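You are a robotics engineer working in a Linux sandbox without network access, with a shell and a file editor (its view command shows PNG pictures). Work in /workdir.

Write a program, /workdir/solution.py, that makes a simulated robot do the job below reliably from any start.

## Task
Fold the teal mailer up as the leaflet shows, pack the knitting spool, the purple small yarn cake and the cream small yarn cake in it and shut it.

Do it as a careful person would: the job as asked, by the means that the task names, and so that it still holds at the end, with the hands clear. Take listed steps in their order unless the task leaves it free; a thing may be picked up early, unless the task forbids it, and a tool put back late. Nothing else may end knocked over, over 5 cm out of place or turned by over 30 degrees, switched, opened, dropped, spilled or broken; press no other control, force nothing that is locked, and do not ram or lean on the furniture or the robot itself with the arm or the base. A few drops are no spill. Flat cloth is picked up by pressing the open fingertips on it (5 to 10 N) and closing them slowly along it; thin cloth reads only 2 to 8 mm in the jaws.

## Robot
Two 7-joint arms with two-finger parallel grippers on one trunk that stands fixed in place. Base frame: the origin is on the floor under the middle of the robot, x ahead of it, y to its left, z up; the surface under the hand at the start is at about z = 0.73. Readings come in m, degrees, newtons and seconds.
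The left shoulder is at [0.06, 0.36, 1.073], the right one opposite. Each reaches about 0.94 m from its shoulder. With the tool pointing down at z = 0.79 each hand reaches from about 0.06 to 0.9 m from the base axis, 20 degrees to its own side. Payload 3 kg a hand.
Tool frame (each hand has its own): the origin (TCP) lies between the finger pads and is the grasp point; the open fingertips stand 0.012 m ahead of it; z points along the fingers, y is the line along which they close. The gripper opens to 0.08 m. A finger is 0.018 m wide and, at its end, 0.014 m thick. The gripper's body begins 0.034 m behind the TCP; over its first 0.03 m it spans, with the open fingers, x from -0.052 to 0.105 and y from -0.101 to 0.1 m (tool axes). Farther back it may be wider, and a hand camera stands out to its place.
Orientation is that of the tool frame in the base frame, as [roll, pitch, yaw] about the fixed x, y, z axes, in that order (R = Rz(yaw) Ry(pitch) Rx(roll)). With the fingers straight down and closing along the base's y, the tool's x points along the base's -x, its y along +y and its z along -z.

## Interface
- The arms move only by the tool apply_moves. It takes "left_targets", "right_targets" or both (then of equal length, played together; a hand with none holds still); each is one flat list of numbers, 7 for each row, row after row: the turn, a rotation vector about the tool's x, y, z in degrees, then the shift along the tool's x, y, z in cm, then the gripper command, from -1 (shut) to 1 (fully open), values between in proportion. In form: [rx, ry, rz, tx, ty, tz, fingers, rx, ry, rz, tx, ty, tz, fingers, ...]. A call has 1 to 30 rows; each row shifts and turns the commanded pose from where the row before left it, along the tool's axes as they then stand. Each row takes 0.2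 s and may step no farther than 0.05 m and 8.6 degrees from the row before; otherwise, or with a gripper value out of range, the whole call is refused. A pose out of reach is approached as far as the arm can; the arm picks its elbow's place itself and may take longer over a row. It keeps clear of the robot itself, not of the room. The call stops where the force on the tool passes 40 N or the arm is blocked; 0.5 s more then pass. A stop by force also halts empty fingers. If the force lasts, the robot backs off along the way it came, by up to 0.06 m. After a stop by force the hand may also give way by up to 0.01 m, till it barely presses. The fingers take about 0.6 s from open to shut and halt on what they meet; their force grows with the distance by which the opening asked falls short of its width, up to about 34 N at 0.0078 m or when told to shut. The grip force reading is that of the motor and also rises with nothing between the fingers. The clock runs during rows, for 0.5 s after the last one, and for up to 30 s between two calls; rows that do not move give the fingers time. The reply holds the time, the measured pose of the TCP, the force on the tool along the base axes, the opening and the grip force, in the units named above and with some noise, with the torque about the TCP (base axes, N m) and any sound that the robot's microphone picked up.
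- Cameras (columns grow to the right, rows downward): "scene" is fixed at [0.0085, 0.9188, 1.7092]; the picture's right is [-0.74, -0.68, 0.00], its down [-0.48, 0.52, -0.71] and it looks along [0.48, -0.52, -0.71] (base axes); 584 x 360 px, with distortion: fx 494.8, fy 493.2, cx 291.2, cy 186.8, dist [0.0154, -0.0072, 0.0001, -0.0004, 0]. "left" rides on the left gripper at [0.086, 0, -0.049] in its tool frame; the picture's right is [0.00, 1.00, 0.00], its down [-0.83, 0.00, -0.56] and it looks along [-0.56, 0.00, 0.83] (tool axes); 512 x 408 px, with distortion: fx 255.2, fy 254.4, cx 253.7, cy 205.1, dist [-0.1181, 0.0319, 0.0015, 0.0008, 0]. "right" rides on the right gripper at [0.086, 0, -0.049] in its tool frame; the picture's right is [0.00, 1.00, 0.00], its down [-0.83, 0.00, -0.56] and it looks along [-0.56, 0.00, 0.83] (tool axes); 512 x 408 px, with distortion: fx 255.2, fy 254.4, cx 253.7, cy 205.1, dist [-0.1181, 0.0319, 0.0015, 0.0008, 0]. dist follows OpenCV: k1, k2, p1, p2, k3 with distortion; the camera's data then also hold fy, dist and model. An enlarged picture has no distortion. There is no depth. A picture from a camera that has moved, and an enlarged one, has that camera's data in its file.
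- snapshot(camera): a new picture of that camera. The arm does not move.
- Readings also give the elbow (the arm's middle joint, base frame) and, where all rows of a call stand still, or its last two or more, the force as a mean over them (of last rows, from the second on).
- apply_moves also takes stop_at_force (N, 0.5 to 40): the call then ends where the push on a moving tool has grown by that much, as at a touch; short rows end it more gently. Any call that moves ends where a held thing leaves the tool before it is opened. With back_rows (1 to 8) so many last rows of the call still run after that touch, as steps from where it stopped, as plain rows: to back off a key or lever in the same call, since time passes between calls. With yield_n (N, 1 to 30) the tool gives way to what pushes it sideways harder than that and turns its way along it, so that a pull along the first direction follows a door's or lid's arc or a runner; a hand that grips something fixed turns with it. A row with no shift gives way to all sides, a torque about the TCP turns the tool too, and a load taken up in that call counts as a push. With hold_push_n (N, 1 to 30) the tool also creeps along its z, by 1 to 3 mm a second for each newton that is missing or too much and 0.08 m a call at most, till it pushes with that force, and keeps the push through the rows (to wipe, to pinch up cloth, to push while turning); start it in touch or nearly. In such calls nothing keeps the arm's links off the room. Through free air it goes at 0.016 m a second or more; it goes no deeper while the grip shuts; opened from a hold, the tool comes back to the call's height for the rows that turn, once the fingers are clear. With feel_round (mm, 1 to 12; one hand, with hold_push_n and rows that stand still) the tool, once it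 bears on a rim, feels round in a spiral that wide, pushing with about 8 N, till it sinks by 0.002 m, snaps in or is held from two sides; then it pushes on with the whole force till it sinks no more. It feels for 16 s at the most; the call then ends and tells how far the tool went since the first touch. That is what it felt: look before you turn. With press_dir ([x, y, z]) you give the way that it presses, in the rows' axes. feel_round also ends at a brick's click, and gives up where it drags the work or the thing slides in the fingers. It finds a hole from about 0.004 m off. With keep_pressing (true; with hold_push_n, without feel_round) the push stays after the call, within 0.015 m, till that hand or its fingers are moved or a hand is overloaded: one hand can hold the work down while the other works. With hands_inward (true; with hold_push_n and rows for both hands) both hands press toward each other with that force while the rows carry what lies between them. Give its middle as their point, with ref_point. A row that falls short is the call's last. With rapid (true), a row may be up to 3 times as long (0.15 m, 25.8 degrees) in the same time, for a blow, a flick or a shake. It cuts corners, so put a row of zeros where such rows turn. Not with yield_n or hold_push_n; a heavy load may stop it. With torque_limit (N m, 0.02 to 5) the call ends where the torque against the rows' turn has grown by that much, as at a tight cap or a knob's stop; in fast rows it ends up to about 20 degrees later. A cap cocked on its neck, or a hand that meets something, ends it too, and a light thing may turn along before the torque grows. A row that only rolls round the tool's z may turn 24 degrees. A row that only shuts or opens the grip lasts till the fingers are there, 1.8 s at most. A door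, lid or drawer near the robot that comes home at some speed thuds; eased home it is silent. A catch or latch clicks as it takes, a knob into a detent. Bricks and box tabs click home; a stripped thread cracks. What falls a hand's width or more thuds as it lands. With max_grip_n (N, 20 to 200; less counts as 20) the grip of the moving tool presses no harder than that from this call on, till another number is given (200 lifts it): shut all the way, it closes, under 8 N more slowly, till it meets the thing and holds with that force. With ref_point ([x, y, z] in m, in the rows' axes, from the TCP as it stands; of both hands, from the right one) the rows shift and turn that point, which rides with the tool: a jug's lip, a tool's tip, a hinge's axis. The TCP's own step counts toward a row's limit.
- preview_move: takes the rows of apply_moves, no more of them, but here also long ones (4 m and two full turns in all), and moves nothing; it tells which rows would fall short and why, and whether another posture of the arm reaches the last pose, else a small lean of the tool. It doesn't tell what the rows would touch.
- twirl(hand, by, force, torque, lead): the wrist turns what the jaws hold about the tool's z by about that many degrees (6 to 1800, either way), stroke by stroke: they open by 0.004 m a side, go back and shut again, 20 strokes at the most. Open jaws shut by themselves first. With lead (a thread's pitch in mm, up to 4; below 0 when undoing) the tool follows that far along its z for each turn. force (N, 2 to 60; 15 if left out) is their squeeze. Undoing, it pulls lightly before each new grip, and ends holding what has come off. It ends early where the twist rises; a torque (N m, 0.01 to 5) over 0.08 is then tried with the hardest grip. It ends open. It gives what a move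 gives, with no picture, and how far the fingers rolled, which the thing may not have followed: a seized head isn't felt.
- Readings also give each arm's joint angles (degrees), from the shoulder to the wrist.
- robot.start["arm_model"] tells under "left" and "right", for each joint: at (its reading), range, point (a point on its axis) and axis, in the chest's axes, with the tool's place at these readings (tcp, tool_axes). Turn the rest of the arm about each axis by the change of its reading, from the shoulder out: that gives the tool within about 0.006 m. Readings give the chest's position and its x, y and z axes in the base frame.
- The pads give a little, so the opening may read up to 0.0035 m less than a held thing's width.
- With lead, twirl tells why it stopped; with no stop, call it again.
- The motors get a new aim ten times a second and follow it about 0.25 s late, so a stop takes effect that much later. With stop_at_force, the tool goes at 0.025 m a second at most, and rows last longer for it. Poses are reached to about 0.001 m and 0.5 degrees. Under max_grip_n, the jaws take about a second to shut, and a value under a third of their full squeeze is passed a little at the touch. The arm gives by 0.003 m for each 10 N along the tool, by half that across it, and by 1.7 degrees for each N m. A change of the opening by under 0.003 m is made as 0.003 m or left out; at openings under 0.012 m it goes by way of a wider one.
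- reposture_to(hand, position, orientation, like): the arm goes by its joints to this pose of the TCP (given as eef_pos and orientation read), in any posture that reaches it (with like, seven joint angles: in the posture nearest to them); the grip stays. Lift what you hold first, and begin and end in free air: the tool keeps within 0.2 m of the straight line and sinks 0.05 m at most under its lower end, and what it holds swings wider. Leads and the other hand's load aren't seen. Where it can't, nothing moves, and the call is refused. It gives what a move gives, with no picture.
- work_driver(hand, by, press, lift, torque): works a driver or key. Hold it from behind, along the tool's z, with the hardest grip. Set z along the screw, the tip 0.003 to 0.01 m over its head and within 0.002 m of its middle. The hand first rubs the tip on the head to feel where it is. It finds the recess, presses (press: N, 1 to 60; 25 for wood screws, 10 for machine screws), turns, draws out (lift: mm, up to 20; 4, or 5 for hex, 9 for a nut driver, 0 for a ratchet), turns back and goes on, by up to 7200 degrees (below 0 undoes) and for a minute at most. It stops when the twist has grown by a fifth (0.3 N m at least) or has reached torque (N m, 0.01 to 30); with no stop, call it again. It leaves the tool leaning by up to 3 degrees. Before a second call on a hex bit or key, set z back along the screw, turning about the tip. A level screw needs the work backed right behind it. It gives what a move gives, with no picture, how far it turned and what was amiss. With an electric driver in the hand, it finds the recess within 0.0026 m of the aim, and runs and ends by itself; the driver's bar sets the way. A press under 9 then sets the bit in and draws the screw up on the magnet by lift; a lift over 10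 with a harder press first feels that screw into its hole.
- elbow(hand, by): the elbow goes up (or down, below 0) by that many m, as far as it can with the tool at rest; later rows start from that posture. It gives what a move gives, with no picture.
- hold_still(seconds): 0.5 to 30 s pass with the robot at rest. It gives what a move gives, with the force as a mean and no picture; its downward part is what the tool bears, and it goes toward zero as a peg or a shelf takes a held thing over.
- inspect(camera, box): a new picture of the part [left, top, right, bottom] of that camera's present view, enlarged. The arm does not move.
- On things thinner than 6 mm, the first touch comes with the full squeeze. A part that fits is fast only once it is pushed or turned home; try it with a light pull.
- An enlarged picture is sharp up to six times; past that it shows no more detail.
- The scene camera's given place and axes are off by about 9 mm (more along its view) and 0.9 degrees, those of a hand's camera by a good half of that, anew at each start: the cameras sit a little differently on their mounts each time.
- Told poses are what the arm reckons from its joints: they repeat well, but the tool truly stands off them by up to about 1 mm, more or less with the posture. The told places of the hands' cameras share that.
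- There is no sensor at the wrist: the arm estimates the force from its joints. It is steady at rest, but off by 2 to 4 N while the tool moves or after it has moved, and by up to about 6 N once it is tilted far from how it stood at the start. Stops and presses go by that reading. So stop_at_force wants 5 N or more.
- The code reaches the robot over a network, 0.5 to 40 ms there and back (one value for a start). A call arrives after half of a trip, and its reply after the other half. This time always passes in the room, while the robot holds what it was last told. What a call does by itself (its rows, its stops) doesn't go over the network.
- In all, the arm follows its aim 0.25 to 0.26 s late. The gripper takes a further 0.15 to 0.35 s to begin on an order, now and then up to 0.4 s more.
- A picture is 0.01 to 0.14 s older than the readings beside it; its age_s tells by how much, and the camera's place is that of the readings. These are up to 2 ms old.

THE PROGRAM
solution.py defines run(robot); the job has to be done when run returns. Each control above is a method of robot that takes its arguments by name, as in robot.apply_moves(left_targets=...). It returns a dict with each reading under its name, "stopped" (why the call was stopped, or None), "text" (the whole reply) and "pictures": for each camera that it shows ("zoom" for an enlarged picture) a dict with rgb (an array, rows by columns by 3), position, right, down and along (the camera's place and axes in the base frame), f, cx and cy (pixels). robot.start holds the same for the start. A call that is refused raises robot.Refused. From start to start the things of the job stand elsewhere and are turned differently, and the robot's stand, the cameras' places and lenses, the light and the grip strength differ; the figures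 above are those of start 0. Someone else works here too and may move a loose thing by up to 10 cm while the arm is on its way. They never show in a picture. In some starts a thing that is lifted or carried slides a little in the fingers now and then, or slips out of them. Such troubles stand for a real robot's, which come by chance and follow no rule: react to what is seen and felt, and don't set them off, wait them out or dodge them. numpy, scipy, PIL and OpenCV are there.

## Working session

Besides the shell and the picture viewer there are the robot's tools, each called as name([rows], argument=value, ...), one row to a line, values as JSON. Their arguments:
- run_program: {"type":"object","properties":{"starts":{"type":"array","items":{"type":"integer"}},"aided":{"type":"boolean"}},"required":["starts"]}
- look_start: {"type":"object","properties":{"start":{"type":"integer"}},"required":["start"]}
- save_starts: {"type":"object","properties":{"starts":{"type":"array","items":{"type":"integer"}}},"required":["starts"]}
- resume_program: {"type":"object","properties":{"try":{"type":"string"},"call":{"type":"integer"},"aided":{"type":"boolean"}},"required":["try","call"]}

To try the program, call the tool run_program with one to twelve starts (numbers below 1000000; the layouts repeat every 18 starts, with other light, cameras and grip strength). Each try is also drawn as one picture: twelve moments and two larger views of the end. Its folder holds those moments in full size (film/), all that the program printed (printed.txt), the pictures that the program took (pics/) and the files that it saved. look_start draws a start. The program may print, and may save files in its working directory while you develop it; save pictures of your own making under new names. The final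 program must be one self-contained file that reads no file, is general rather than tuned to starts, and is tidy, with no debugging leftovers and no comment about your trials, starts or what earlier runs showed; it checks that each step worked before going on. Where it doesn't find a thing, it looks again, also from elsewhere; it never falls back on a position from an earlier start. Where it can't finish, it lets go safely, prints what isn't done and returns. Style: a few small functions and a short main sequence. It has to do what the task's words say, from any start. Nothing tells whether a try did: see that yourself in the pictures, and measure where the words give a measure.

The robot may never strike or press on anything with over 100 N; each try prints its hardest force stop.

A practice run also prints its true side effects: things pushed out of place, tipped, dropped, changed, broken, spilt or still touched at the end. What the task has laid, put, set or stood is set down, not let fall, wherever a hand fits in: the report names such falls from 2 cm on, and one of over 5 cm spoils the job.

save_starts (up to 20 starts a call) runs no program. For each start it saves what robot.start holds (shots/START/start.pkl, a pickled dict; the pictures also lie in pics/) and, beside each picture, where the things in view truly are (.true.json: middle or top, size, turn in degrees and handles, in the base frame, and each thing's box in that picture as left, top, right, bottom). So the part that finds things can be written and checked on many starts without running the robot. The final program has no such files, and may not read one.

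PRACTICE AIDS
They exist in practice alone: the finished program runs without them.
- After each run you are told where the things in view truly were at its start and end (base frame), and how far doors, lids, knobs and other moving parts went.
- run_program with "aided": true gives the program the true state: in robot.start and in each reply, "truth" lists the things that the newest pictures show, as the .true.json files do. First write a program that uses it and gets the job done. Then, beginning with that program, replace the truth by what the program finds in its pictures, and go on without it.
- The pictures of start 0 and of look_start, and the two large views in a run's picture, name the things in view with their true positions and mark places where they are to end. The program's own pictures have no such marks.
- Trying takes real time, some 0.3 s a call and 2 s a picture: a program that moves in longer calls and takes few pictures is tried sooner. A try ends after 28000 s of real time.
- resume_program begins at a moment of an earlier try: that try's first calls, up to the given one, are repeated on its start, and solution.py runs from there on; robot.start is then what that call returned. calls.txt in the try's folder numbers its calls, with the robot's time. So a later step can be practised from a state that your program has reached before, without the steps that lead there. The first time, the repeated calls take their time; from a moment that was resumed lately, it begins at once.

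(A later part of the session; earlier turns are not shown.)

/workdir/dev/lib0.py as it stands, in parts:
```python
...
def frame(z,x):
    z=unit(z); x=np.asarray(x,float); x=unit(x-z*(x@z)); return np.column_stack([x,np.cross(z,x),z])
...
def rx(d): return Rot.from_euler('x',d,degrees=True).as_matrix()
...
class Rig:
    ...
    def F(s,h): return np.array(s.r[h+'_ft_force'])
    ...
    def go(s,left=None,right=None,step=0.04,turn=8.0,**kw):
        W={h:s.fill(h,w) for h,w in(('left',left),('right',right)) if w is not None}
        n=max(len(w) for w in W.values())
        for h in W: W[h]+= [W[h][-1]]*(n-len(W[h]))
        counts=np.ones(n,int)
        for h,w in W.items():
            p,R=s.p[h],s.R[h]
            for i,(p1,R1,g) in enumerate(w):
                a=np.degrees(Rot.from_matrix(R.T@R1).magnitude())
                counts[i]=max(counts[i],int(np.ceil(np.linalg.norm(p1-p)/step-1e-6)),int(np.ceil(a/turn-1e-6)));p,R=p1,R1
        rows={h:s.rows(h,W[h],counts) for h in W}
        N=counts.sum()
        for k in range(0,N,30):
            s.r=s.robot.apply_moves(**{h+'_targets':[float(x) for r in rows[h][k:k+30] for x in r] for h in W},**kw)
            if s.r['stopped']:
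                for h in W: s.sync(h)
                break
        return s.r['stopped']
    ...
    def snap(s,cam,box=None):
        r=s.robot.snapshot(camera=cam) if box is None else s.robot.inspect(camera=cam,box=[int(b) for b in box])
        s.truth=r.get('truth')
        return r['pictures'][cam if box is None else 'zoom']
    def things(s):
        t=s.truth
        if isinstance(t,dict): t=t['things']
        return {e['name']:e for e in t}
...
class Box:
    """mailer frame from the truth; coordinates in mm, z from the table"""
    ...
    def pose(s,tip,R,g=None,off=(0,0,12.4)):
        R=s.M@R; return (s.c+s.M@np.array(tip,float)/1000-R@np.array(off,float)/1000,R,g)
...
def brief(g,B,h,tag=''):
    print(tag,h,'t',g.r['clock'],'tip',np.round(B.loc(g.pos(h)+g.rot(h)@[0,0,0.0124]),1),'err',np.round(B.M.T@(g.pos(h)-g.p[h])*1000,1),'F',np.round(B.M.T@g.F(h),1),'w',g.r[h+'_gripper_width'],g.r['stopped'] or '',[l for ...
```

run_program(starts=[13], aided=true)

```text
start 13: the program ran to its end; ended at 58 s after 49 calls; force stops 0; side effects: kit box is still touched; picture: runs/015_start13/film.png
truly, at the start (base frame, m): teal mailer middle [0.647, 0.132, 0.731], turned 0.0 degrees; knitting spool middle [0.514, -0.228, 0.751], turned -104.0 degrees; teal mailer inside top [0.647, 0.136, 0.733], turned 0.0 degrees; small yarn cake middle [0.591, -0.259, 0.753], turned 76.0 degrees; small yarn cake middle [0.679, -0.257, 0.753], turned 116.0 degrees; teal mailer left outer wall middle [0.526, 0.132, 0.731], turned to -0.0 degrees (shut 90.0, open 0.0); teal mailer left back ear middle [0.532, 0.215, 0.731], turned to 0.0 degrees (shut 90.0, open 0.0); teal mailer left wall top middle [0.495, 0.132, 0.731], turned to 0.0 degrees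 (shut 90.0, open 0.0); teal mailer left inner wall middle [0.465, 0.132, 0.731], turned to 0.0 degrees (shut 90.0, open 0.0); wooden tray middle [0.594, -0.248, 0.737], turned -104.0 degrees; teal mailer back wall middle [0.647, 0.216, 0.731], turned to -0.0 degrees (shut 90.0, open 0.0); teal mailer left front ear middle [0.532, 0.05, 0.731], turned to -0.0 degrees (shut 90.0, open 0.0); teal mailer left lid wing middle [0.545, 0.3, 0.731], turned to 0.0 degrees (shut 90.0, open 0.0); teal mailer front wall middle [0.647, 0.049, 0.731], turned to 0.0 degrees (shut 90.0, open 0.0); teal mailer lid middle [0.647, 0.299, 0.731], turned to -0.0 degrees (shut 90.0, open 0.0); teal mailer right back ear middle [0.762, 0.215, 0.731], turned to 0.0 degrees (shut 90.0, open 0.0)
truly, at the end (base frame, m): teal mailer middle [0.648, 0.133, 0.731], turned 0.0 degrees; knitting spool middle [0.514, -0.228, 0.751], turned -104.0 degrees; teal mailer inside top [0.648, 0.137, 0.733], turned 0.0 degrees; small yarn cake middle [0.591, -0.259, 0.753], turned 76.0 degrees; teal mailer front wall middle [0.648, 0.056, 0.75], turned to 41.6 degrees (shut 90.0, open 0.0); teal mailer back wall middle [0.648, 0.217, 0.731], turned to 0.0 degrees (shut 90.0, open 0.0); teal mailer right outer wall middle [0.769, 0.132, 0.732], turned to 0.0 degrees (shut 90.0, open 0.0); teal mailer left front ear middle [0.533, 0.057, 0.749], turned to 0.0 degrees (shut 90.0, open 0.0); teal mailer right back ear middle [0.763, 0.215, 0.732], turned to 0.0 degrees (shut 90.0, open 0.0); teal mailer right front ear middle [0.762, 0.056, 0.749], turned to 0.0 degrees (shut 90.0, open 0.0); teal mailer right wall top middle [0.8, 0.132, 0.732], turned to -0.0 degrees (shut 90.0, open 0.0); teal mailer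 left outer wall middle [0.527, 0.133, 0.732], turned to 0.0 degrees (shut 90.0, open 0.0); teal mailer right inner wall middle [0.83, 0.132, 0.732], turned to -0.0 degrees (shut 90.0, open 0.0); teal mailer lid middle [0.648, 0.299, 0.731], turned to -0.0 degrees (shut 90.0, open 0.0); teal mailer left back ear middle [0.533, 0.216, 0.732], turned to 0.0 degrees (shut 90.0, open 0.0); teal mailer left wall top middle [0.496, 0.133, 0.732], turned to -0.0 degrees (shut 90.0, open 0.0)
truly, parts that move: teal mailer left outer wall turns from 90 (shut) to 0 (open) degrees: -0 at the start, -0 to -0 on the way, 0 at the end; teal mailer left back ear turns from 90 (shut) to 0 (open) degrees: 0 at the start, 0 to 0 on the way, 0 at the end; teal mailer left wall top turns from 90 (shut) to 0 (open) degrees: 0 at the start, 0 to 0 on the way, -0 at the end; teal mailer left inner wall turns from 90 (shut) to 0 (open) degrees: 0 at the start, 0 to 0 on the way, 0 at the end; teal mailer back wall turns from 90 (shut) to 0 (open) degrees: -0 at the start, -0 to -0 on the way, 0 at the end; teal mailer left front ear turns from 90 (shut) to 0 (open) degrees: -0 at the start, -0 to -0 on the way, 0 at the end; teal mailer left lid wing turns from 90 (shut) to 0 (open) degrees: 0 at the start, 0 to 0 on the way, 0 at the end; teal mailer front wall turns from 90 (shut) to 0 (open) degrees: 0 at the start, 0 to 87.2 on the way, 41.6 at the end
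0.133, 0.731] 0.0 0 {'front wall': 70.8, 'right front ear': 0.0, 'left front ear': 0.0} [-5.1 -4.5  8.5] [-2.8  4.6 21.1]
 right t 16.0 tip [ -23.7 -111.6   53.6] err [ 0.3 -1.3  7.1] F [-5.8 -4.1 13.9] w 0.0794  []
   >> 90 [0.648, 0.133, 0.731] 0.0 0 {'front wall': 87.2, 'right front ear': 0.0, 'left front ear': 0.0} [-5.8 -4.1 13.9] [-2.7  4.8 20.8]
   >> released [0.648, 0.133, 0.731] 0.0 0 {'front wall': 41.6, 'right front ear': 0.0, 'left front ear': 0.0} [-2.7  2.7  0.3] [-3.3  5.  21.6]
   >> -50 [0.648, 0.133, 0.731] 0.0 0 {'front wall': 41.6, 'left front ear': 0.0, 'right front ear': 0.0} [-0.7  0.1  0.6] [-3.4  4.6 21.5]
   >> released [0.648, 0.133, 0.731] 0.0 0 {'front wall': 41.6, 'left front ear': 0.0, 'right front ear': 0.0} [-1.8  0.2  0.6] [-3.4  4.9 21.8]
   >> -45 [0.648, 0.133, 0.731] 0.0 0 {'front wall': 41.6, 'left front ear': 0.0, 'right front ear': 0.0} [-1.4 -1.9  1.1] [-3.1  4.2 21.7]
   >> released [0.648, 0.133, 0.731] 0.0 0 {'front wall': 41.6, 'left front ear': 0.0, 'right front ear': 0.0} [-3.   0.8 -0.4] [-3.3  5.1 21.4]
   >> -38 [0.648, 0.133, 0.731] 0.0 0 {'front wall': 41.6, 'left front ear': 0.0, 'right front ear': 0.0} [-2.9 -0.9  1.1] [-3.   4.3 21.7]
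   >> released [0.648, 0.133, 0.731] 0.0 0 {'front wall': 41.6, 'left front ear': 0.0, 'right front ear': 0.0} [-0.5  1.9  0.3] [-3.   4.6 21.4]
   >> 20 s later [0.648, 0.133, 0.731] 0.0 0 {'front wall': 41.6, 'left front ear': 0.0, 'right front ear': 0.0} [-0.5  1.9  0.3] [-3.   4.6 21.4]
   >> inside [0.648, 0.133, 0.731] 0.0 0 {'front wall': 41.6, 'left front ear': 0.0, 'right front ear': 0.0} [-2.   0.6  0.8] [-2.5  4.2 21.3]
   >> -60 [0.648, 0.133, 0.731] 0.0 0 {'front wall': 41.6, 'right front ear': 0.0, 'left front ear': 0.0} [-1.5  1.6  1.2] [-2.6  4.6 21. ]
   >> released [0.648, 0.133, 0.731] 0.0 0 {'front wall': 41.6, 'left front ear': 0.0, 'right front ear': 0.0} [ 0.5 -1.2  0.3] [-2.4  4.1 21. ]
   >> -70 [0.648, 0.133, 0.731] 0.0 0 {'front wall': 41.6, 'right front ear': 0.0, 'left front ear': 0.0} [-0.9  0.6 -0.5] [-3.2  4.9 21.7]
   >> released [0.648, 0.133, 0.731] 0.0 0 {'front wall': 41.6, 'left front ear': 0.0, 'right front ear': 0.0} [-1.9  1.8  1.2] [-2.3  3.8 21.4]
   >> -80 [0.648, 0.133, 0.731] 0.0 0 {'front wall': 41.6, 'right front ear': 0.0, 'left front ear': 0.0} [-2.8  2.3 -0.2] [-2.8  4.6 21.4]
   >> released [0.648, 0.133, 0.731] 0.0 0 {'front wall': 41.6, 'left front ear': 0.0, 'right front ear': 0.0} [-2.   0.8  1.2] [-2.2  3.7 21.1]
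```

```bash
cd /workdir && cut -c1-200 runs/015_start13/printed.txt | head -20
```

```text
 left t 4.2 tip [29.9 -1.1 11.7] err [-0.1  0.1  0.6] F [-0.1  0.8  0.7] w 0.08  []
 left t 5.8 tip [29.5 -2.3  8.1] err [ 1.5  1.9 10. ] F [-6.8  5.2 23. ] w 0.08  []
 right t 7.0 tip [ -24.2 -169.9    0.5] err [-0.2 -1.2  0.8] F [-1.5  0.8  0.7] w 0.08  []
 right t 8.8 tip [ -24.  -163.5    0.2] err [ 0.  -5.8  0.5] F [-2.9 -7.3  1.2] w 0.0787  []
 left t 8.8 tip [30.1 -2.   8.3] err [ 2.1  2.2 10.2] F [-4.1  5.2 21.6] w 0.08  []
 right t 9.7 tip [ -24.2 -163.     7.3] err [-0.2 -5.8 -1.6] F [-1.4 -4.7 -0.7] w 0.079  []
   >> 10 [0.648, 0.133, 0.731] 0.0 0 {'front wall': 7.1, 'right front ear': 0.0, 'left front ear': 0.0} [-1.4 -4.7 -0.7] [-3.5  5.  21.6]
 right t 10.6 tip [ -24.1 -161.1   15.5] err [-0.1 -6.  -2.4] F [-0.3 -6.4 -3.7] w 0.0787  []
   >> 20 [0.648, 0.133, 0.731] 0.0 0 {'front wall': 15.7, 'right front ear': 0.0, 'left front ear': 0.0} [-0.3 -6.4 -3.7] [-3.6  5.  21.8]
 right t 11.5 tip [ -24.3 -157.6   24.4] err [-0.3 -6.5 -1.6] F [-2.5 -9.9  0.4] w 0.0787  []
   >> 30 [0.648, 0.133, 0.731] 0.0 0 {'front wall': 25.7, 'right front ear': 0.0, 'left front ear': 0.0} [-2.5 -9.9  0.4] [-3.1  4.7 21.2]
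 right t 12.6 tip [ -23.9 -149.8   36.4] err [ 0.1 -5.5 -0.2] F [-0.6 -7.   0.1] w 0.0787  []
   >> 45 [0.648, 0.133, 0.731] 0.0 0 {'front wall': 41.1, 'right front ear': 0.0, 'left front ear': 0.0} [-0.6 -7.   0.1] [-3.3  4.9 21.3]
 right t 13.7 tip [ -23.9 -139.4   45.6] err [ 0.1 -4.8  1.1] F [-2.1 -6.2  4. ] w 0.079  []
   >> 60 [0.648, 0.133, 0.731] 0.0 0 {'front wall': 56.1, 'right front ear': 0.0, 'left front ear': 0.0} [-2.1 -6.2  4. ] [-3.1  4.8 21.3]
 right t 14.9 tip [ -23.8 -126.8   51.1] err [ 0.2 -3.8  3.8] F [-5.1 -4.5  8.5] w 0.079  []
   >> 75 [0.648, 0.133, 0.731] 0.0 0 {'front wall': 70.8, 'right front ear': 0.0, 'left front ear': 0.0} [-5.1 -4.5  8.5] [-2.8  4.6 21.1]
 right t 16.0 tip [ -23.7 -111.6   53.6] err [ 0.3 -1.3  7.1] F [-5.8 -4.1 13.9] w 0.0794  []
   >> 90 [0.648, 0.133, 0.731] 0.0 0 {'front wall': 87.2, 'right front ear': 0.0, 'left front ear': 0.0} [-5.8 -4.1 13.9] [-2.7  4.8 20.8]
   >> released [0.648, 0.133, 0.731] 0.0 0 {'front wall': 41.6, 'right front ear': 0.0, 'left front ear': 0.0} [-2.7  2.7  0.3] [-3.3  5.  21.6]
```

```bash
cd /workdir && tail -3 runs/015_start13/calls.txt | cut -c1-200; cat > dev/e8.py <<'EOF'
def run(robot):
    g=Rig(robot); B=Box(g); B.c=np.array([0.647,0.132,0.73])
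    RL=rx(-40)@frame([0,0,-1],[0,-1,0]); o=(-8,0,12.4)
    R0=frame([0,0,-1],[-1,0,0]); off=(0,53.7,12.4); U=-24
    g.p['left'],g.R['left'],_=B.pose([28,2,-7],RL,1,o)
    def look(tag):
        g.snap('left');T=g.things()
        if 'teal mailer front wall' not in T: g.snap('right');T=g.things()
        print('   >>',tag,T['teal mailer']['centre'],T['teal mailer']['yaw'],T['teal mailer']['tilt'],{k[12:]:e['now'] for k,e in T.items() if 'now' in e and 'front w' in k},np.round(B.M.T@g.F('right'),1),np.round(B.M.T@g.F('left'),1))
        return T['teal mailer front wall']['now']
    def at(v,z=45): return B.pose([U,v,z],R0,None,off)
    g.go(left=[B.pose([30,5,10],RL,1,o),B.pose([30,42,10],RL,1,o),B.pose([29,40,-4],RL,1,o)],right=[at(-15,70),at(-120,70),at(-110,30)],step=0.01)
    def arc(a):
        c,s=np.cos(np.radians(a)),np.sin(np.radians(a))
        if a<=90: return at(-55.5-54.5*c-1.3*s,1.3+54.5*s-1.3*c-7)
        return at(-55.5-47.5*c-1.3*s,1.3+47.5*s-1.3*c)
    a0=40
    for A in (90,110,130,150,165,180):
        g.go(right=[arc(a) for a in range(a0,A+1,5)],step=0.01); look(A)
        g.go(right=[arc(a) for a in range(A,29,-5)],step=0.01); look('released')
    robot.hold_still(seconds=20); look('20 s later')
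    g.go(right=[at(-100,75),at(-10,75),at(-10,40)],step=0.01); look('inside')
    for v in (-70,-80,-90):
        g.go(right=at(v+13.5,38),step=0.01); look(v)
        g.go(right=at(-10,38),step=0.01); look('released')
EOF
cat dev/lib0.py dev/e8.py > solution.py
```

```text
47 56.6 s snapshot
48 58.3 s apply_moves
49 58.3 s snapshot
```

resume_program(try="runs/015_start13", call=49, aided=true)

```text
start 13: the program ran to its end; ended at 156 s after 42 calls; force stops 0; side effects: kit box is still touched; picture: runs/016_start13/film.png
truly, at the start (base frame, m): teal mailer middle [0.647, 0.132, 0.731], turned 0.0 degrees; knitting spool middle [0.514, -0.228, 0.751], turned -104.0 degrees; teal mailer inside top [0.647, 0.136, 0.733], turned 0.0 degrees; small yarn cake middle [0.591, -0.259, 0.753], turned 76.0 degrees; small yarn cake middle [0.679, -0.257, 0.753], turned 116.0 degrees; teal mailer left outer wall middle [0.526, 0.132, 0.731], turned to -0.0 degrees (shut 90.0, open 0.0); teal mailer left back ear middle [0.532, 0.215, 0.731], turned to 0.0 degrees (shut 90.0, open 0.0); teal mailer left wall top middle [0.495, 0.132, 0.731], turned to 0.0 degrees (shut 90.0, open 0.0); teal mailer left inner wall middle [0.465, 0.132, 0.731], turned to 0.0 degrees (shut 90.0, open 0.0); wooden tray middle [0.594, -0.248, 0.737], turned -104.0 degrees; teal mailer back wall middle [0.647, 0.216, 0.731], turned to -0.0 degrees (shut 90.0, open 0.0); teal mailer left front ear middle [0.532, 0.05, 0.731], turned to -0.0 degrees (shut 90.0, open 0.0); teal mailer left lid wing middle [0.545, 0.3, 0.731], turned to 0.0 degrees (shut 90.0, open 0.0); teal mailer front wall middle [0.647, 0.049, 0.731], turned to 0.0 degrees (shut 90.0, open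 0.0); teal mailer lid middle [0.647, 0.299, 0.731], turned to -0.0 degrees (shut 90.0, open 0.0); teal mailer right back ear middle [0.762, 0.215, 0.731], turned to 0.0 degrees (shut 90.0, open 0.0)
truly, at the end (base frame, m): teal mailer middle [0.648, 0.131, 0.731], turned 0.0 degrees; knitting spool middle [0.514, -0.228, 0.751], turned -104.0 degrees; teal mailer inside top [0.648, 0.135, 0.733], turned 0.0 degrees; small yarn cake middle [0.591, -0.259, 0.753], turned 76.0 degrees; teal mailer front wall middle [0.648, 0.066, 0.757], turned to 72.5 degrees (shut 90.0, open 0.0); teal mailer back wall middle [0.649, 0.215, 0.732], turned to 0.1 degrees (shut 90.0, open 0.0); teal mailer left front ear middle [0.535, 0.06, 0.754], turned to -17.7 degrees (shut 90.0, open 0.0); teal mailer right back ear middle [0.763, 0.214, 0.732], turned to 0.1 degrees (shut 90.0, open 0.0); teal mailer right outer wall middle [0.769, 0.131, 0.732], turned to 0.9 degrees (shut 90.0, open 0.0); teal mailer left outer wall middle [0.527, 0.132, 0.732], turned to 0.9 degrees (shut 90.0, open 0.0); teal mailer right wall top middle [0.8, 0.131, 0.732], turned to -0.0 degrees (shut 90.0, open 0.0); teal mailer lid middle [0.649, 0.298, 0.732], turned to 0.0 degrees (shut 90.0, open 0.0); teal mailer right front ear middle [0.762, 0.059, 0.754], turned to -17.7 degrees (shut 90.0, open 0.0); teal mailer right lid wing middle [0.751, 0.299, 0.732], turned to 0.0 degrees (shut 90.0, open 0.0); teal mailer left wall top middle [0.497, 0.132, 0.732], turned to 0.0 degrees (shut 90.0, open 0.0); teal mailer left back ear middle [0.534, 0.214, 0.732], turned to 0.0 degrees (shut 90.0, open 0.0)
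truly, parts that move: teal mailer left outer wall turns from 90 (shut) to 0 (open) degrees: -0 at the start, -0 to 0.9 on the way, 0.9 at the end; teal mailer left back ear turns from 90 (shut) to 0 (open) degrees: 0 at the start, 0 to 0 on the way, 0 at the end; teal mailer left wall top turns from 90 (shut) to 0 (open) degrees: 0 at the start, 0 to 0 on the way, 0 at the end; teal mailer left inner wall turns from 90 (shut) to 0 (open) degrees: 0 at the start, 0 to 0 on the way, 0 at the end; teal mailer back wall turns from 90 (shut) to 0 (open) degrees: -0 at the start, -0 to 2.3 on the way, 0.1 at the end; teal mailer left front ear turns from 90 (shut) to 0 (open) degrees: -0 at the start, -78.3 to -0 on the way, -17.7 at the end; teal mailer left lid wing turns from 90 (shut) to 0 (open) degrees: 0 at the start, 0 to 0 on the way, 0 at the end; teal mailer front wall turns from 90 (shut) to 0 (open) degrees: 0 at the start, 0 to 161.2 on the way, 72.5 at the end
   >> 90 [0.647, 0.133, 0.732] 0.0 0 {'front wall': 90.4} [-0.9 -3.8  1.4] [-5.   1.9 16.1]
   >> released [0.647, 0.133, 0.731] 0.0 0 {'front wall': 45.1} [-2.   0.8  0.8] [-4.2  2.1 14.7]
   >> 110 [0.647, 0.133, 0.732] 0.0 0 {'front wall': 108.8} [-0.8 -4.3  2.9] [-4.   1.9 14.8]
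   >> released [0.648, 0.133, 0.731] 0.0 0 {'front wall': 54.4} [-0.7  0.8 -0.2] [-3.8  1.9 14.7]
   >> 130 [0.648, 0.133, 0.732] 0.0 0 {'front wall': 128.6} [-3.  -3.8  0.5] [-3.7  2.  14.7]
   >> released [0.648, 0.133, 0.731] 0.0 0 {'front wall': 65.2} [-1.5  1.   2. ] [-3.7  2.  14.9]
   >> 150 [0.648, 0.134, 0.731] 0.0 0 {'front wall': 142.4} [-4.2 -7.1  8.5] [-3.3  4.2 14.6]
   >> released [0.648, 0.134, 0.731] 0.0 0 {'front wall': 75.0} [-1.3  0.2  2.2] [-3.1  4.  14.8]
   >> 165 [0.649, 0.136, 0.731] 0.0 0 {'front wall': 148.9} [-6.5 -8.8 15.4] [-1.2  4.2 12.9]
   >> released [0.649, 0.136, 0.731] 0.0 0 {'front wall': 82.1} [-1.   0.2  2. ] [-2.4  4.3 14.2]
   >> 180 [0.649, 0.136, 0.731] 0.0 0 {'front wall': 161.2} [-8.8 -9.5 21.6] [-0.4  4.2 12.6]
   >> released [0.649, 0.136, 0.731] 0.0 0 {'front wall': 89.2} [-2.1  0.7  1.9] [-2.   4.1 14.2]
   >> 20 s later [0.649, 0.136, 0.731] 0.0 0 {'front wall': 89.2} [-2.1  0.7  1.9] [-2.   4.1 14.2]
   >> inside [0.649, 0.136, 0.731] 0.0 0 {'front wall': 89.2} [-1.8  0.5  1.3] [-2.2  4.1 14.4]
   >> -70 [0.649, 0.133, 0.734] 0.0 2 {'front wall': 69.2} [-0.9  6.   4.3] [ 0.1  0.1 13.6]
   >> released [0.649, 0.133, 0.731] 0.0 0 {'front wall': 80.1} [-1.   0.4  0.4] [ 0.  -0.2 13. ]
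   >> -80 [0.648, 0.131, 0.732] 0.0 1 {'front wall': 56.0} [-2.3  2.   0.2] [ 1.2 -2.4 12.7]
   >> released [0.648, 0.131, 0.731] 0.0 0 {'front wall': 74.6} [-1.5  0.9  2. ] [ 1.1 -3.1 12.4]
   >> -90 [0.648, 0.131, 0.731] 0.0 0 {'front wall': 48.3} [-1.9  1.7  0.3] [ 1.1 -2.  12.2]
   >> released [0.648, 0.131, 0.731] 0.0 0 {'front wall': 72.5} [-2.9  1.9  1.3] [ 0.9 -2.6 12.8]
```

```bash
cd /workdir && head -16 runs/015_start13/calls.txt | tr '\n' ';'; cat > dev/e9.py <<'EOF'
def run(robot):
    g=Rig(robot); B=Box(g); B.c=np.array([0.647,0.132,0.73])
    RL=rx(-40)@frame([0,0,-1],[0,-1,0]); o=(-8,0,12.4)
    R0=frame([0,0,-1],[-1,0,0]); off=(0,53.7,12.4); U=-24
    g.p['left'],g.R['left'],_=B.pose([28,2,-7],RL,1,o)
    def look(tag):
        g.snap('left');T=g.things()
        if 'teal mailer front wall' not in T: g.snap('right');T=g.things()
        print('>>',tag,g.r['clock'],T['teal mailer']['tilt'],T['teal mailer front wall']['now'],np.round(B.M.T@g.F('right'),1))
        return T['teal mailer front wall']['now']
    def at(v,z=45): return B.pose([U,v,z],R0,None,off)
    g.go(right=[at(-15,70),at(-120,70),at(-110,30)],step=0.01)
    def arc(a):
        c,s=np.cos(np.radians(a)),np.sin(np.radians(a))
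        if a<=90: return at(-54.5-54.5*c-1.3*s,1.3+54.5*s-1.3*c-7)
        return at(-54.5-47.5*c-1.3*s,1.3+47.5*s-1.3*c)
    def load(A): g.go(right=[arc(a) for a in range(40,A+1,10)],step=0.02); look(A)
    def free(A): g.go(right=[arc(a) for a in range(A,39,-10)]+[at(-108,30)],step=0.02); return look('   released')
    load(90); free(90)
    load(90); free(90)
    load(90); robot.hold_still(seconds=30); look('held 30'); free(90)
    load(90); robot.hold_still(seconds=30); look('held 30'); free(90)
    load(120); free(120)
    load(120); robot.hold_still(seconds=30); look('held 30'); r=free(120)
    g.go(right=[at(-108,75),at(-10,75),at(-10,36)],step=0.02); look('inside')
    for d in (4,8,12,16,25):
        a=np.radians(r-d)
        g.go(right=at(-55.5-(36-1.3)/np.tan(a)+1.3/np.sin(a)+13.5-1,36),step=0.01); look(-d)
        g.go(right=at(-30,36),step=0.01); look('   released')
    g.go(right=[at(-30,75),at(-120,75),at(-110,30)],step=0.02)
    for A in (70,80,90,100,120):
        load(A); free(A)
EOF
cat dev/lib0.py dev/e9.py > solution.py
```

```text
1 3.1 s apply_moves;2 4.2 s apply_moves;3 5.8 s apply_moves;4 7.0 s apply_moves;5 8.8 s apply_moves;6 9.7 s apply_moves;7 9.7 s snapshot;8 10.6 s apply_moves;9 10.6 s snapshot;10 11.5 s apply_moves;11 11.5 s snapshot;12 12.6 s apply_moves;13 12.6 s snapshot;14 13.7 s apply_moves;15 13.8 s snapshot;16 14.9 s apply_moves;
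```

resume_program(try="runs/015_start13", call=49, aided=true)

```text
start 13: the program ran to its end; ended at 220 s after 74 calls; force stops 0; side effects: kit box is still touched; picture: runs/017_start13/film.png
truly, at the start (base frame, m): teal mailer middle [0.647, 0.132, 0.731], turned 0.0 degrees; knitting spool middle [0.514, -0.228, 0.751], turned -104.0 degrees; teal mailer inside top [0.647, 0.136, 0.733], turned 0.0 degrees; small yarn cake middle [0.591, -0.259, 0.753], turned 76.0 degrees; small yarn cake middle [0.679, -0.257, 0.753], turned 116.0 degrees; teal mailer left outer wall middle [0.526, 0.132, 0.731], turned to -0.0 degrees (shut 90.0, open 0.0); teal mailer left back ear middle [0.532, 0.215, 0.731], turned to 0.0 degrees (shut 90.0, open 0.0); teal mailer left wall top middle [0.495, 0.132, 0.731], turned to 0.0 degrees (shut 90.0, open 0.0); teal mailer left inner wall middle [0.465, 0.132, 0.731], turned to 0.0 degrees (shut 90.0, open 0.0); wooden tray middle [0.594, -0.248, 0.737], turned -104.0 degrees; teal mailer back wall middle [0.647, 0.216, 0.731], turned to -0.0 degrees (shut 90.0, open 0.0); teal mailer left front ear middle [0.532, 0.05, 0.731], turned to -0.0 degrees (shut 90.0, open 0.0); teal mailer left lid wing middle [0.545, 0.3, 0.731], turned to 0.0 degrees (shut 90.0, open 0.0); teal mailer front wall middle [0.647, 0.049, 0.731], turned to 0.0 degrees (shut 90.0, open 0.0); teal mailer lid middle [0.647, 0.299, 0.731], turned to -0.0 degrees (shut 90.0, open 0.0); teal mailer right back ear middle [0.762, 0.215, 0.731], turned to 0.0 degrees (shut 90.0, open 0.0)
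truly, at the end (base frame, m): teal mailer middle [0.648, 0.132, 0.731], turned 0.0 degrees; knitting spool middle [0.514, -0.228, 0.751], turned -104.0 degrees; teal mailer inside top [0.648, 0.136, 0.733], turned 0.0 degrees; small yarn cake middle [0.591, -0.259, 0.753], turned 76.0 degrees; small yarn cake middle [0.679, -0.257, 0.753], turned 116.0 degrees; teal mailer back wall middle [0.649, 0.216, 0.731], turned to 0.0 degrees (shut 90.0, open 0.0); teal mailer front wall middle [0.648, 0.055, 0.75], turned to 41.5 degrees (shut 90.0, open 0.0); teal mailer right outer wall middle [0.769, 0.131, 0.731], turned to 0.0 degrees (shut 90.0, open 0.0); teal mailer right back ear middle [0.763, 0.214, 0.732], turned to 0.0 degrees (shut 90.0, open 0.0); teal mailer right front ear middle [0.763, 0.055, 0.749], turned to 0.0 degrees (shut 90.0, open 0.0); teal mailer right wall top middle [0.8, 0.131, 0.731], turned to -0.0 degrees (shut 90.0, open 0.0); teal mailer left outer wall middle [0.527, 0.132, 0.732], turned to 0.0 degrees (shut 90.0, open 0.0); teal mailer right inner wall middle [0.83, 0.131, 0.731], turned to 0.0 degrees (shut 90.0, open 0.0); teal mailer lid middle [0.649, 0.298, 0.731], turned to -0.0 degrees (shut 90.0, open 0.0); teal mailer left back ear middle [0.534, 0.215, 0.732], turned to 0.0 degrees (shut 90.0, open 0.0); teal mailer left front ear middle [0.533, 0.056, 0.749], turned to 0.0 degrees (shut 90.0, open 0.0)
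truly, parts that move: teal mailer left outer wall turns from 90 (shut) to 0 (open) degrees: -0 at the start, -0 to -0 on the way, 0 at the end; teal mailer left back ear turns from 90 (shut) to 0 (open) degrees: 0 at the start, 0 to 0 on the way, 0 at the end; teal mailer left wall top turns from 90 (shut) to 0 (open) degrees: 0 at the start, 0 to 0 on the way, -0 at the end; teal mailer left inner wall turns from 90 (shut) to 0 (open) degrees: 0 at the start, 0 to 0 on the way, 0 at the end; teal mailer back wall turns from 90 (shut) to 0 (open) degrees: -0 at the start, -0 to -0 on the way, 0 at the end; teal mailer left front ear turns from 90 (shut) to 0 (open) degrees: -0 at the start, -0 to -0 on the way, 0 at the end; teal mailer left lid wing turns from 90 (shut) to 0 (open) degrees: 0 at the start, 0 to 0 on the way, 0 at the end; teal mailer front wall turns from 90 (shut) to 0 (open) degrees: 0 at the start, 0 to 41.6 on the way, 41.5 at the end
>> 90 59.8 0 41.6 [-2.4  1.1  2. ]
>>    released 61.7 0 41.6 [-2.   3.3  2. ]
>> 90 63.4 0 41.6 [-1.5 -0.1 -0.4]
>>    released 65.3 0 41.6 [-1.8  1.3  2.3]
>> 90 67.0 0 41.6 [-1.4 -0.9  2.5]
>> held 30 67.0 0 41.6 [-1.4 -0.9  2.5]
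>>    released 99.5 0 41.6 [-1.7  1.   1.2]
>> 90 101.2 0 41.6 [-2.   1.2 -1.4]
>> held 30 101.2 0 41.6 [-2.   1.2 -1.4]
>>    released 133.6 0 41.6 [-2.4  0.4  1.3]
>> 120 135.5 0 41.6 [-1.5 -1.1  3.1]
>>    released 138.1 0 41.6 [-2.2 -0.4  1.3]
>> 120 140.4 0 41.6 [-1.6  1.1  0.4]
>> held 30 140.4 0 41.5 [-1.6  1.1  0.4]
>>    released 173.4 0 41.5 [-2.5  2.7  0.1]
>> inside 175.3 0 41.5 [-1.2 -0.7  0.1]
>> -4 177.5 0 41.5 [-1.5  0.3  0.9]
>>    released 179.3 0 41.5 [-0.9  0.5 -0.2]
>> -8 181.3 0 41.5 [-0.4  1.5  0. ]
>>    released 183.2 0 41.5 [-0.4  2.1 -1.1]
>> -12 185.3 0 41.5 [-2.   0.8  0.2]
>>    released 187.4 0 41.5 [-1.1 -1.   0.6]
>> -16 189.7 0 41.5 [ 0.1  1.  -0.5]
>>    released 192.1 0 41.5 [-2.1 -0.5  1.1]
>> -25 195.2 0 41.5 [-2.   0.1 -0.4]
>>    released 198.3 0 41.5 [-3.  -0.6 -0.4]
>> 70 202.2 0 41.5 [-2.5  0.7  0.3]
>>    released 203.8 0 41.5 [-1.3 -0.2 -0.4]
>> 80 205.3 0 41.5 [-1.6 -0.2  0.2]
>>    released 207.0 0 41.5 [-0.5  0.2 -0.3]
>> 90 208.7 0 41.5 [-2.3 -0.8  2.1]
>>    released 210.6 0 41.5 [-1.8  1.1  0.5]
>> 100 212.6 0 41.5 [-0.8 -1.5  0.5]
>>    released 214.7 0 41.5 [-0.7 -0.8 -0.6]
>> 120 217.0 0 41.5 [-1.4  0.   0. ]
>>    released 219.5 0 41.5 [-1.7  0.5  0.9]
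```

```bash
cd /workdir; sed -n '47,56p' runs/017_start13/calls.txt | tr '\n' ';'; echo; head -6 runs/017_start13/calls.txt | tr '\n' ';'; echo; sed -n '47,56p' runs/016_start13/calls.txt | tr '\n' ';'; diff <(sed -n '/^def run/,$p' runs/017_start13/solution.py) dev/e9.py && echo same; ls runs/017_start13/pics | head
```

```text
47 56.6 s snapshot;48 58.3 s apply_moves;49 58.3 s snapshot;50 59.0 s apply_moves;51 59.8 s apply_moves;52 59.8 s snapshot;53 61.7 s apply_moves;54 61.7 s snapshot;55 63.4 s apply_moves;56 63.4 s snapshot;
1 3.1 s apply_moves;2 4.2 s apply_moves;3 5.8 s apply_moves;4 7.0 s apply_moves;5 8.8 s apply_moves;6 9.7 s apply_moves;
47 56.6 s snapshot;48 58.3 s apply_moves;49 58.3 s snapshot;50 62.4 s apply_moves;51 65.3 s apply_moves;52 65.3 s snapshot;53 68.5 s apply_moves;54 68.5 s snapshot;55 72.0 s apply_moves;56 72.0 s snapshot;same
058_left.json
058_left.png
061_left.json
061_left.png
063_left.json
063_left.png
066_left.json
066_left.png
068_left.json
068_left.png
```

View /workdir/runs/017_start13/film.png

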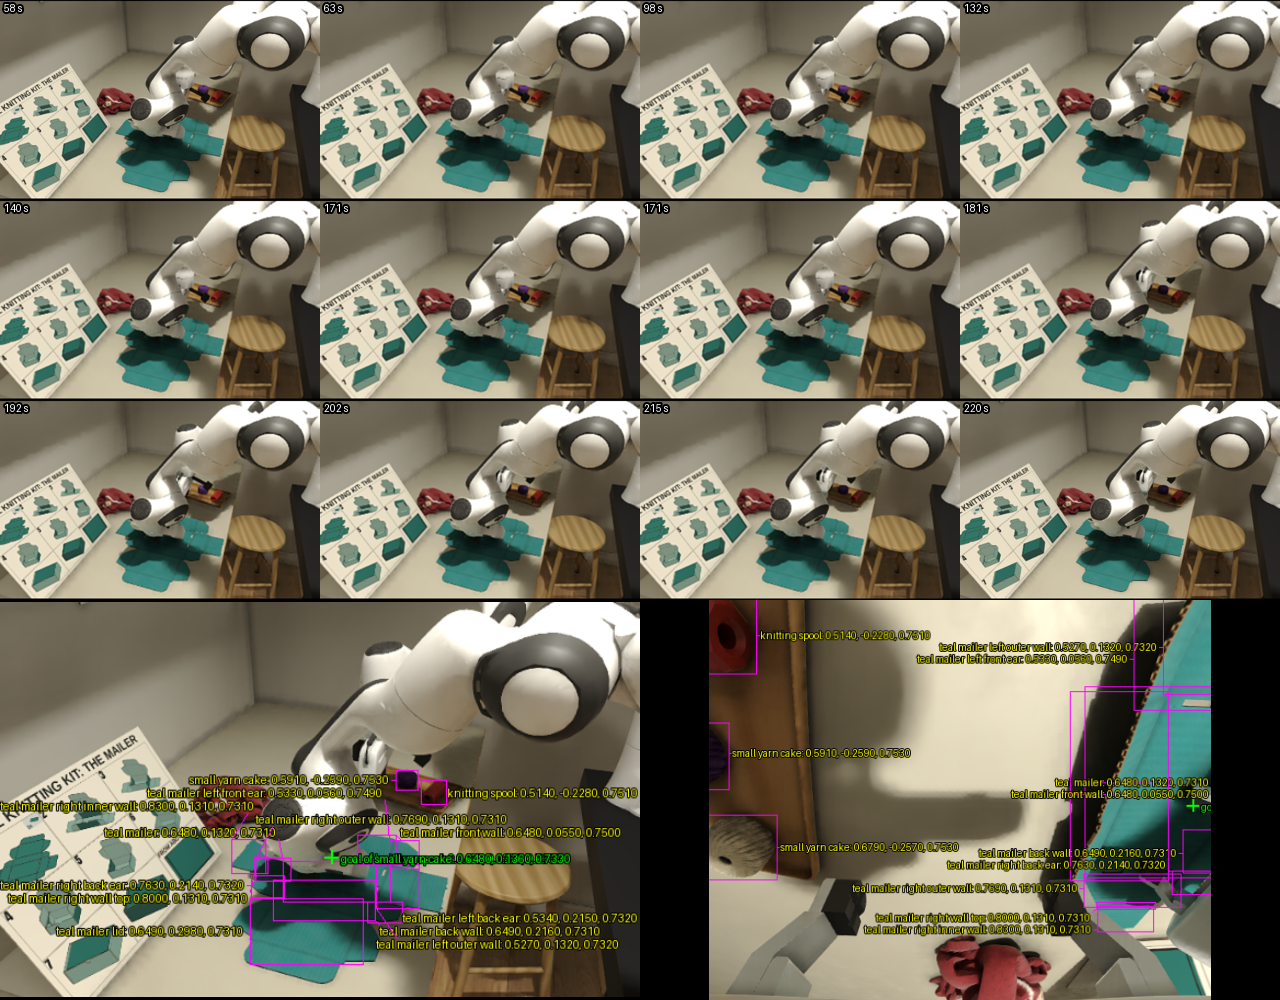

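```bash
cd /workdir && python3 - <<'EOF'
s=open('dev/lib0.py').read()
s=s.replace("            if s.r['stopped']:\n","            if s.r['stopped']:\n                print('   !! stopped:',s.r['stopped'])\n")
open('dev/lib0.py','w').write(s)
s=open('dev/e9.py').read()
i=s.index("    def arc(a)")
open('dev/e9b.py','w').write(s[:i]+"    print(g.r['text']); brief(g,B,'right')\n")
EOF
cat dev/lib0.py dev/e9b.py > solution.py
```

```text
(no output)
```

resume_program(try="runs/015_start13", call=49, aided=true)

```text
start 13: the program ran to its end; ended at 59 s after 1 calls; force stops 0; side effects: kit box is still touched; picture: runs/018_start13/film.png
truly, at the start (base frame, m): teal mailer middle [0.647, 0.132, 0.731], turned 0.0 degrees; knitting spool middle [0.514, -0.228, 0.751], turned -104.0 degrees; teal mailer inside top [0.647, 0.136, 0.733], turned 0.0 degrees; small yarn cake middle [0.591, -0.259, 0.753], turned 76.0 degrees; small yarn cake middle [0.679, -0.257, 0.753], turned 116.0 degrees; teal mailer left outer wall middle [0.526, 0.132, 0.731], turned to -0.0 degrees (shut 90.0, open 0.0); teal mailer left back ear middle [0.532, 0.215, 0.731], turned to 0.0 degrees (shut 90.0, open 0.0); teal mailer left wall top middle [0.495, 0.132, 0.731], turned to 0.0 degrees (shut 90.0, open 0.0); teal mailer left inner wall middle [0.465, 0.132, 0.731], turned to 0.0 degrees (shut 90.0, open 0.0); wooden tray middle [0.594, -0.248, 0.737], turned -104.0 degrees; teal mailer back wall middle [0.647, 0.216, 0.731], turned to -0.0 degrees (shut 90.0, open 0.0); teal mailer left front ear middle [0.532, 0.05, 0.731], turned to -0.0 degrees (shut 90.0, open 0.0); teal mailer left lid wing middle [0.545, 0.3, 0.731], turned to 0.0 degrees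 (shut 90.0, open 0.0); teal mailer front wall middle [0.647, 0.049, 0.731], turned to 0.0 degrees (shut 90.0, open 0.0); teal mailer lid middle [0.647, 0.299, 0.731], turned to -0.0 degrees (shut 90.0, open 0.0); teal mailer right back ear middle [0.762, 0.215, 0.731], turned to 0.0 degrees (shut 90.0, open 0.0)
truly, at the end (base frame, m): teal mailer middle [0.648, 0.133, 0.731], turned 0.0 degrees; knitting spool middle [0.514, -0.228, 0.751], turned -104.0 degrees; teal mailer inside top [0.648, 0.137, 0.733], turned 0.0 degrees; small yarn cake middle [0.591, -0.259, 0.753], turned 76.0 degrees; teal mailer front wall middle [0.648, 0.056, 0.75], turned to 41.6 degrees (shut 90.0, open 0.0); teal mailer back wall middle [0.648, 0.217, 0.731], turned to 0.0 degrees (shut 90.0, open 0.0); teal mailer right outer wall middle [0.769, 0.132, 0.732], turned to 0.0 degrees (shut 90.0, open 0.0); teal mailer left front ear middle [0.533, 0.057, 0.749], turned to 0.0 degrees (shut 90.0, open 0.0); teal mailer right back ear middle [0.763, 0.215, 0.732], turned to 0.0 degrees (shut 90.0, open 0.0); teal mailer right front ear middle [0.762, 0.056, 0.749], turned to 0.0 degrees (shut 90.0, open 0.0); teal mailer right wall top middle [0.8, 0.132, 0.732], turned to -0.0 degrees (shut 90.0, open 0.0); teal mailer left outer wall middle [0.527, 0.133, 0.732], turned to 0.0 degrees (shut 90.0, open 0.0); teal mailer right inner wall middle [0.83, 0.132, 0.732], turned to -0.0 degrees (shut 90.0, open 0.0); teal mailer lid middle [0.648, 0.299, 0.731], turned to -0.0 degrees (shut 90.0, open 0.0); teal mailer left back ear middle [0.533, 0.216, 0.732], turned to 0.0 degrees (shut 90.0, open 0.0); teal mailer left wall top middle [0.496, 0.133, 0.732], turned to -0.0 degrees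 (shut 90.0, open 0.0)
truly, parts that move: teal mailer left outer wall turns from 90 (shut) to 0 (open) degrees: -0 at the start, -0 to -0 on the way, 0 at the end; teal mailer left back ear turns from 90 (shut) to 0 (open) degrees: 0 at the start, 0 to 0 on the way, 0 at the end; teal mailer left wall top turns from 90 (shut) to 0 (open) degrees: 0 at the start, 0 to 0 on the way, -0 at the end; teal mailer left inner wall turns from 90 (shut) to 0 (open) degrees: 0 at the start, 0 to 0 on the way, 0 at the end; teal mailer back wall turns from 90 (shut) to 0 (open) degrees: -0 at the start, -0 to -0 on the way, 0 at the end; teal mailer left front ear turns from 90 (shut) to 0 (open) degrees: -0 at the start, -0 to -0 on the way, 0 at the end; teal mailer left lid wing turns from 90 (shut) to 0 (open) degrees: 0 at the start, 0 to 0 on the way, 0 at the end; teal mailer front wall turns from 90 (shut) to 0 (open) degrees: 0 at the start, 0 to 41.6 on the way, 41.6 at the end
clock: 59.0
left_eef_pos: [0.6775, 0.1377, 0.7478]
left_orientation: [-179.9, -40.2, -90.1]
left_ft_force: [-2.4, 4.2, 21.4]
left_ft_torque: [0.13, 0.22, -0.04]
left_gripper_width: 0.08
left_grasp_force: 0.1
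left_joint angles: [5.1, 48.6, 9.7, 100.0, 58.0, 38.7, 52.2]
left_elbow: [0.3481, 0.3201, 1.2211]
right_eef_pos: [0.6223, 0.0507, 0.8172]
right_orientation: [-179.9, -0.1, -179.9]
right_ft_force: [-2.3, 1.2, 2.0]
right_ft_torque: [-0.27, -0.14, -0.14]
right_gripper_width: 0.08
right_grasp_force: 0.1
right_joint angles: [28.7, 45.1, 8.7, 90.7, -8.8, 45.0, 41.0]
right_elbow: [0.301, -0.214, 1.2379]
right hand out of reach, approached as far as the arm can: row 1 (row 1: the arm would meet the other arm; short by 0.007 m and 0.0 degrees)
right joints allow a turn about the tool's z of: [0.0, -130.0]
chest position: [-0.0005, 0.0, 1.0731]
chest axes: [[1.0, 0.0, 0.0005], [0.0, 1.0, 0.0], [-0.0005, 0.0, 1.0]]
 right t 59.0 tip [-24.7 -81.3  74.8] err [-0.7 82.4 44.8] F [-2.3  1.2  2. ] w 0.08  []
```

```bash
cd /workdir && python3 - <<'EOF'
s=open('dev/lib0.py').read()
s=s.replace("            if s.r['stopped']:\n                print('   !! stopped:',s.r['stopped'])\n","""            why=s.r['stopped'] or ' '.join(l for l in s.r['text'].split('\\n') if 'out of reach' in l)
            s.r['stopped']=why or None
            if why:
                print('   !! stopped:',why)
""")
open('dev/lib0.py','w').write(s)
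s=open('dev/e9.py').read()
s=s.replace("    g.go(right=[at(-15,70),at(-120,70),at(-110,30)],step=0.01)\n","    g.go(left=[B.pose([30,5,10],RL,1,o),B.pose([30,42,10],RL,1,o),B.pose([29,40,-6],RL,1,o)],right=[at(-15,70),at(-120,70),at(-110,30)],step=0.01)\n")
s=s.replace("    load(90); free(90)\n    load(90); free(90)\n","    load(90)\n    if free(90)<43: return\n    load(90); free(90)\n")
open('dev/e9.py','w').write(s)
EOF
cat dev/lib0.py dev/e9.py > solution.py
```

```text
(no output)
```

resume_program(try="runs/015_start13", call=49, aided=true)

```text
start 13: the program ran to its end; ended at 215 s after 74 calls; force stops 0; side effects: kit box is still touched; picture: runs/019_start13/film.png
truly, at the start (base frame, m): teal mailer middle [0.647, 0.132, 0.731], turned 0.0 degrees; knitting spool middle [0.514, -0.228, 0.751], turned -104.0 degrees; teal mailer inside top [0.647, 0.136, 0.733], turned 0.0 degrees; small yarn cake middle [0.591, -0.259, 0.753], turned 76.0 degrees; small yarn cake middle [0.679, -0.257, 0.753], turned 116.0 degrees; teal mailer left outer wall middle [0.526, 0.132, 0.731], turned to -0.0 degrees (shut 90.0, open 0.0); teal mailer left back ear middle [0.532, 0.215, 0.731], turned to 0.0 degrees (shut 90.0, open 0.0); teal mailer left wall top middle [0.495, 0.132, 0.731], turned to 0.0 degrees (shut 90.0, open 0.0); teal mailer left inner wall middle [0.465, 0.132, 0.731], turned to 0.0 degrees (shut 90.0, open 0.0); wooden tray middle [0.594, -0.248, 0.737], turned -104.0 degrees; teal mailer back wall middle [0.647, 0.216, 0.731], turned to -0.0 degrees (shut 90.0, open 0.0); teal mailer left front ear middle [0.532, 0.05, 0.731], turned to -0.0 degrees (shut 90.0, open 0.0); teal mailer left lid wing middle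 [0.545, 0.3, 0.731], turned to 0.0 degrees (shut 90.0, open 0.0); teal mailer front wall middle [0.647, 0.049, 0.731], turned to 0.0 degrees (shut 90.0, open 0.0); teal mailer lid middle [0.647, 0.299, 0.731], turned to -0.0 degrees (shut 90.0, open 0.0); teal mailer right back ear middle [0.762, 0.215, 0.731], turned to 0.0 degrees (shut 90.0, open 0.0)
truly, at the end (base frame, m): teal mailer middle [0.649, 0.133, 0.731], turned 0.0 degrees; knitting spool middle [0.514, -0.228, 0.751], turned -104.0 degrees; teal mailer inside top [0.649, 0.137, 0.733], turned 0.0 degrees; small yarn cake middle [0.591, -0.259, 0.753], turned 76.0 degrees; teal mailer back wall middle [0.65, 0.217, 0.732], turned to 0.1 degrees (shut 90.0, open 0.0); teal mailer right back ear middle [0.764, 0.215, 0.732], turned to 0.0 degrees (shut 90.0, open 0.0); teal mailer front wall middle [0.649, 0.068, 0.757], turned to 71.1 degrees (shut 90.0, open 0.0); teal mailer right outer wall middle [0.77, 0.132, 0.732], turned to 0.0 degrees (shut 90.0, open 0.0); teal mailer lid middle [0.65, 0.3, 0.732], turned to -0.0 degrees (shut 90.0, open 0.0); teal mailer right wall top middle [0.801, 0.132, 0.732], turned to -0.0 degrees (shut 90.0, open 0.0); teal mailer left front ear middle [0.534, 0.069, 0.756], turned to 0.0 degrees (shut 90.0, open 0.0); teal mailer right front ear middle [0.763, 0.067, 0.756], turned to 0.0 degrees (shut 90.0, open 0.0); teal mailer right lid wing middle [0.752, 0.3, 0.732], turned to 0.0 degrees (shut 90.0, open 0.0); teal mailer left back ear middle [0.535, 0.217, 0.732], turned to 0.0 degrees (shut 90.0, open 0.0); teal mailer left outer wall middle [0.528, 0.134, 0.732], turned to 0.0 degrees (shut 90.0, open 0.0); teal mailer right inner wall middle [0.831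, 0.132, 0.732], turned to -0.0 degrees (shut 90.0, open 0.0)
truly, parts that move: teal mailer left outer wall turns from 90 (shut) to 0 (open) degrees: -0 at the start, -0 to -0 on the way, 0 at the end; teal mailer left back ear turns from 90 (shut) to 0 (open) degrees: 0 at the start, 0 to 0 on the way, 0 at the end; teal mailer left wall top turns from 90 (shut) to 0 (open) degrees: 0 at the start, 0 to 0 on the way, -0 at the end; teal mailer left inner wall turns from 90 (shut) to 0 (open) degrees: 0 at the start, 0 to 0 on the way, 0 at the end; teal mailer back wall turns from 90 (shut) to 0 (open) degrees: -0 at the start, -0 to 0.3 on the way, 0.1 at the end; teal mailer left front ear turns from 90 (shut) to 0 (open) degrees: -0 at the start, -0 to -0 on the way, 0 at the end; teal mailer left lid wing turns from 90 (shut) to 0 (open) degrees: 0 at the start, 0 to 0 on the way, 0 at the end; teal mailer front wall turns from 90 (shut) to 0 (open) degrees: 0 at the start, 0 to 120.3 on the way, 71.1 at the end
>> 90 64.3 0 90.8 [ 0.2 -3.2 -1.5]
>>    released 66.2 0 44.7 [-3.5  1.1  1.6]
>> 90 67.9 0 91.1 [-1.4 -3.9 -0.1]
>>    released 69.8 0 46.7 [-0.9 -0.2  0.3]
>> 90 71.6 0 91.0 [-1.1 -2.3 -1.1]
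>> held 30 71.6 0 90.9 [-1.1 -2.3 -1.1]
>>    released 104.2 0 52.7 [-1.5  1.   0. ]
>> 90 105.9 0 90.5 [ 0.2 -2.   0.2]
>> held 30 105.9 0 90.5 [ 0.2 -2.   0.2]
>>    released 138.3 0 52.7 [-3.4 -0.3  0.4]
>> 120 140.6 0 119.4 [-1.7 -2.9 -0.2]
>>    released 143.2 0 59.8 [-2.2  0.3  1.2]
>> 120 145.5 0 120.1 [-0.5 -4.5 -0.2]
>> held 30 145.5 0 120.3 [-0.5 -4.5 -0.2]
>>    released 178.5 0 71.1 [-0.1  2.4 -0.2]
>> inside 181.0 0 71.1 [-2.4  1.6  2.6]
>> -4 182.6 0 65.6 [-1.2  2.   0.7]
>>    released 183.7 0 65.5 [-0.3  0.6  0.1]
>> -8 184.8 0 62.0 [-1.5 -0.1 -2.6]
>>    released 185.9 0 62.0 [-2. -1.  0.]
>> -12 187.2 0 59.0 [-0.8  1.8  0.2]
>>    released 188.5 0 58.8 [-1.4  0.2 -0.6]
>> -16 189.8 0 54.9 [-2.5  1.8 -0.2]
>>    released 191.2 0 56.9 [-0.6 -1.1  2.6]
>> -25 192.7 0 46.0 [-0.6  0.1  0. ]
>>    released 194.2 0 56.9 [-1.8  1.1  0.7]
>> 70 198.0 0 72.4 [-2.6  0.  -0.8]
>>    released 199.5 0 71.1 [-0.9  0.5  0.7]
>> 80 201.1 0 82.2 [ 0.  -2.3 -1.2]
>>    released 202.8 0 71.1 [-0.2  0.4  1.9]
>> 90 204.5 0 91.8 [-0.9 -0.7  0.3]
>>    released 206.4 0 71.1 [-2.3  0.5  1.6]
>> 100 208.3 0 101.2 [-1.5 -2.8 -1.3]
>>    released 210.4 0 71.1 [-2.2  1.   0.2]
>> 120 212.8 0 120.0 [-1.5 -3.4 -1.1]
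>>    released 215.3 0 71.1 [-2.8  0.9  0.9]
```

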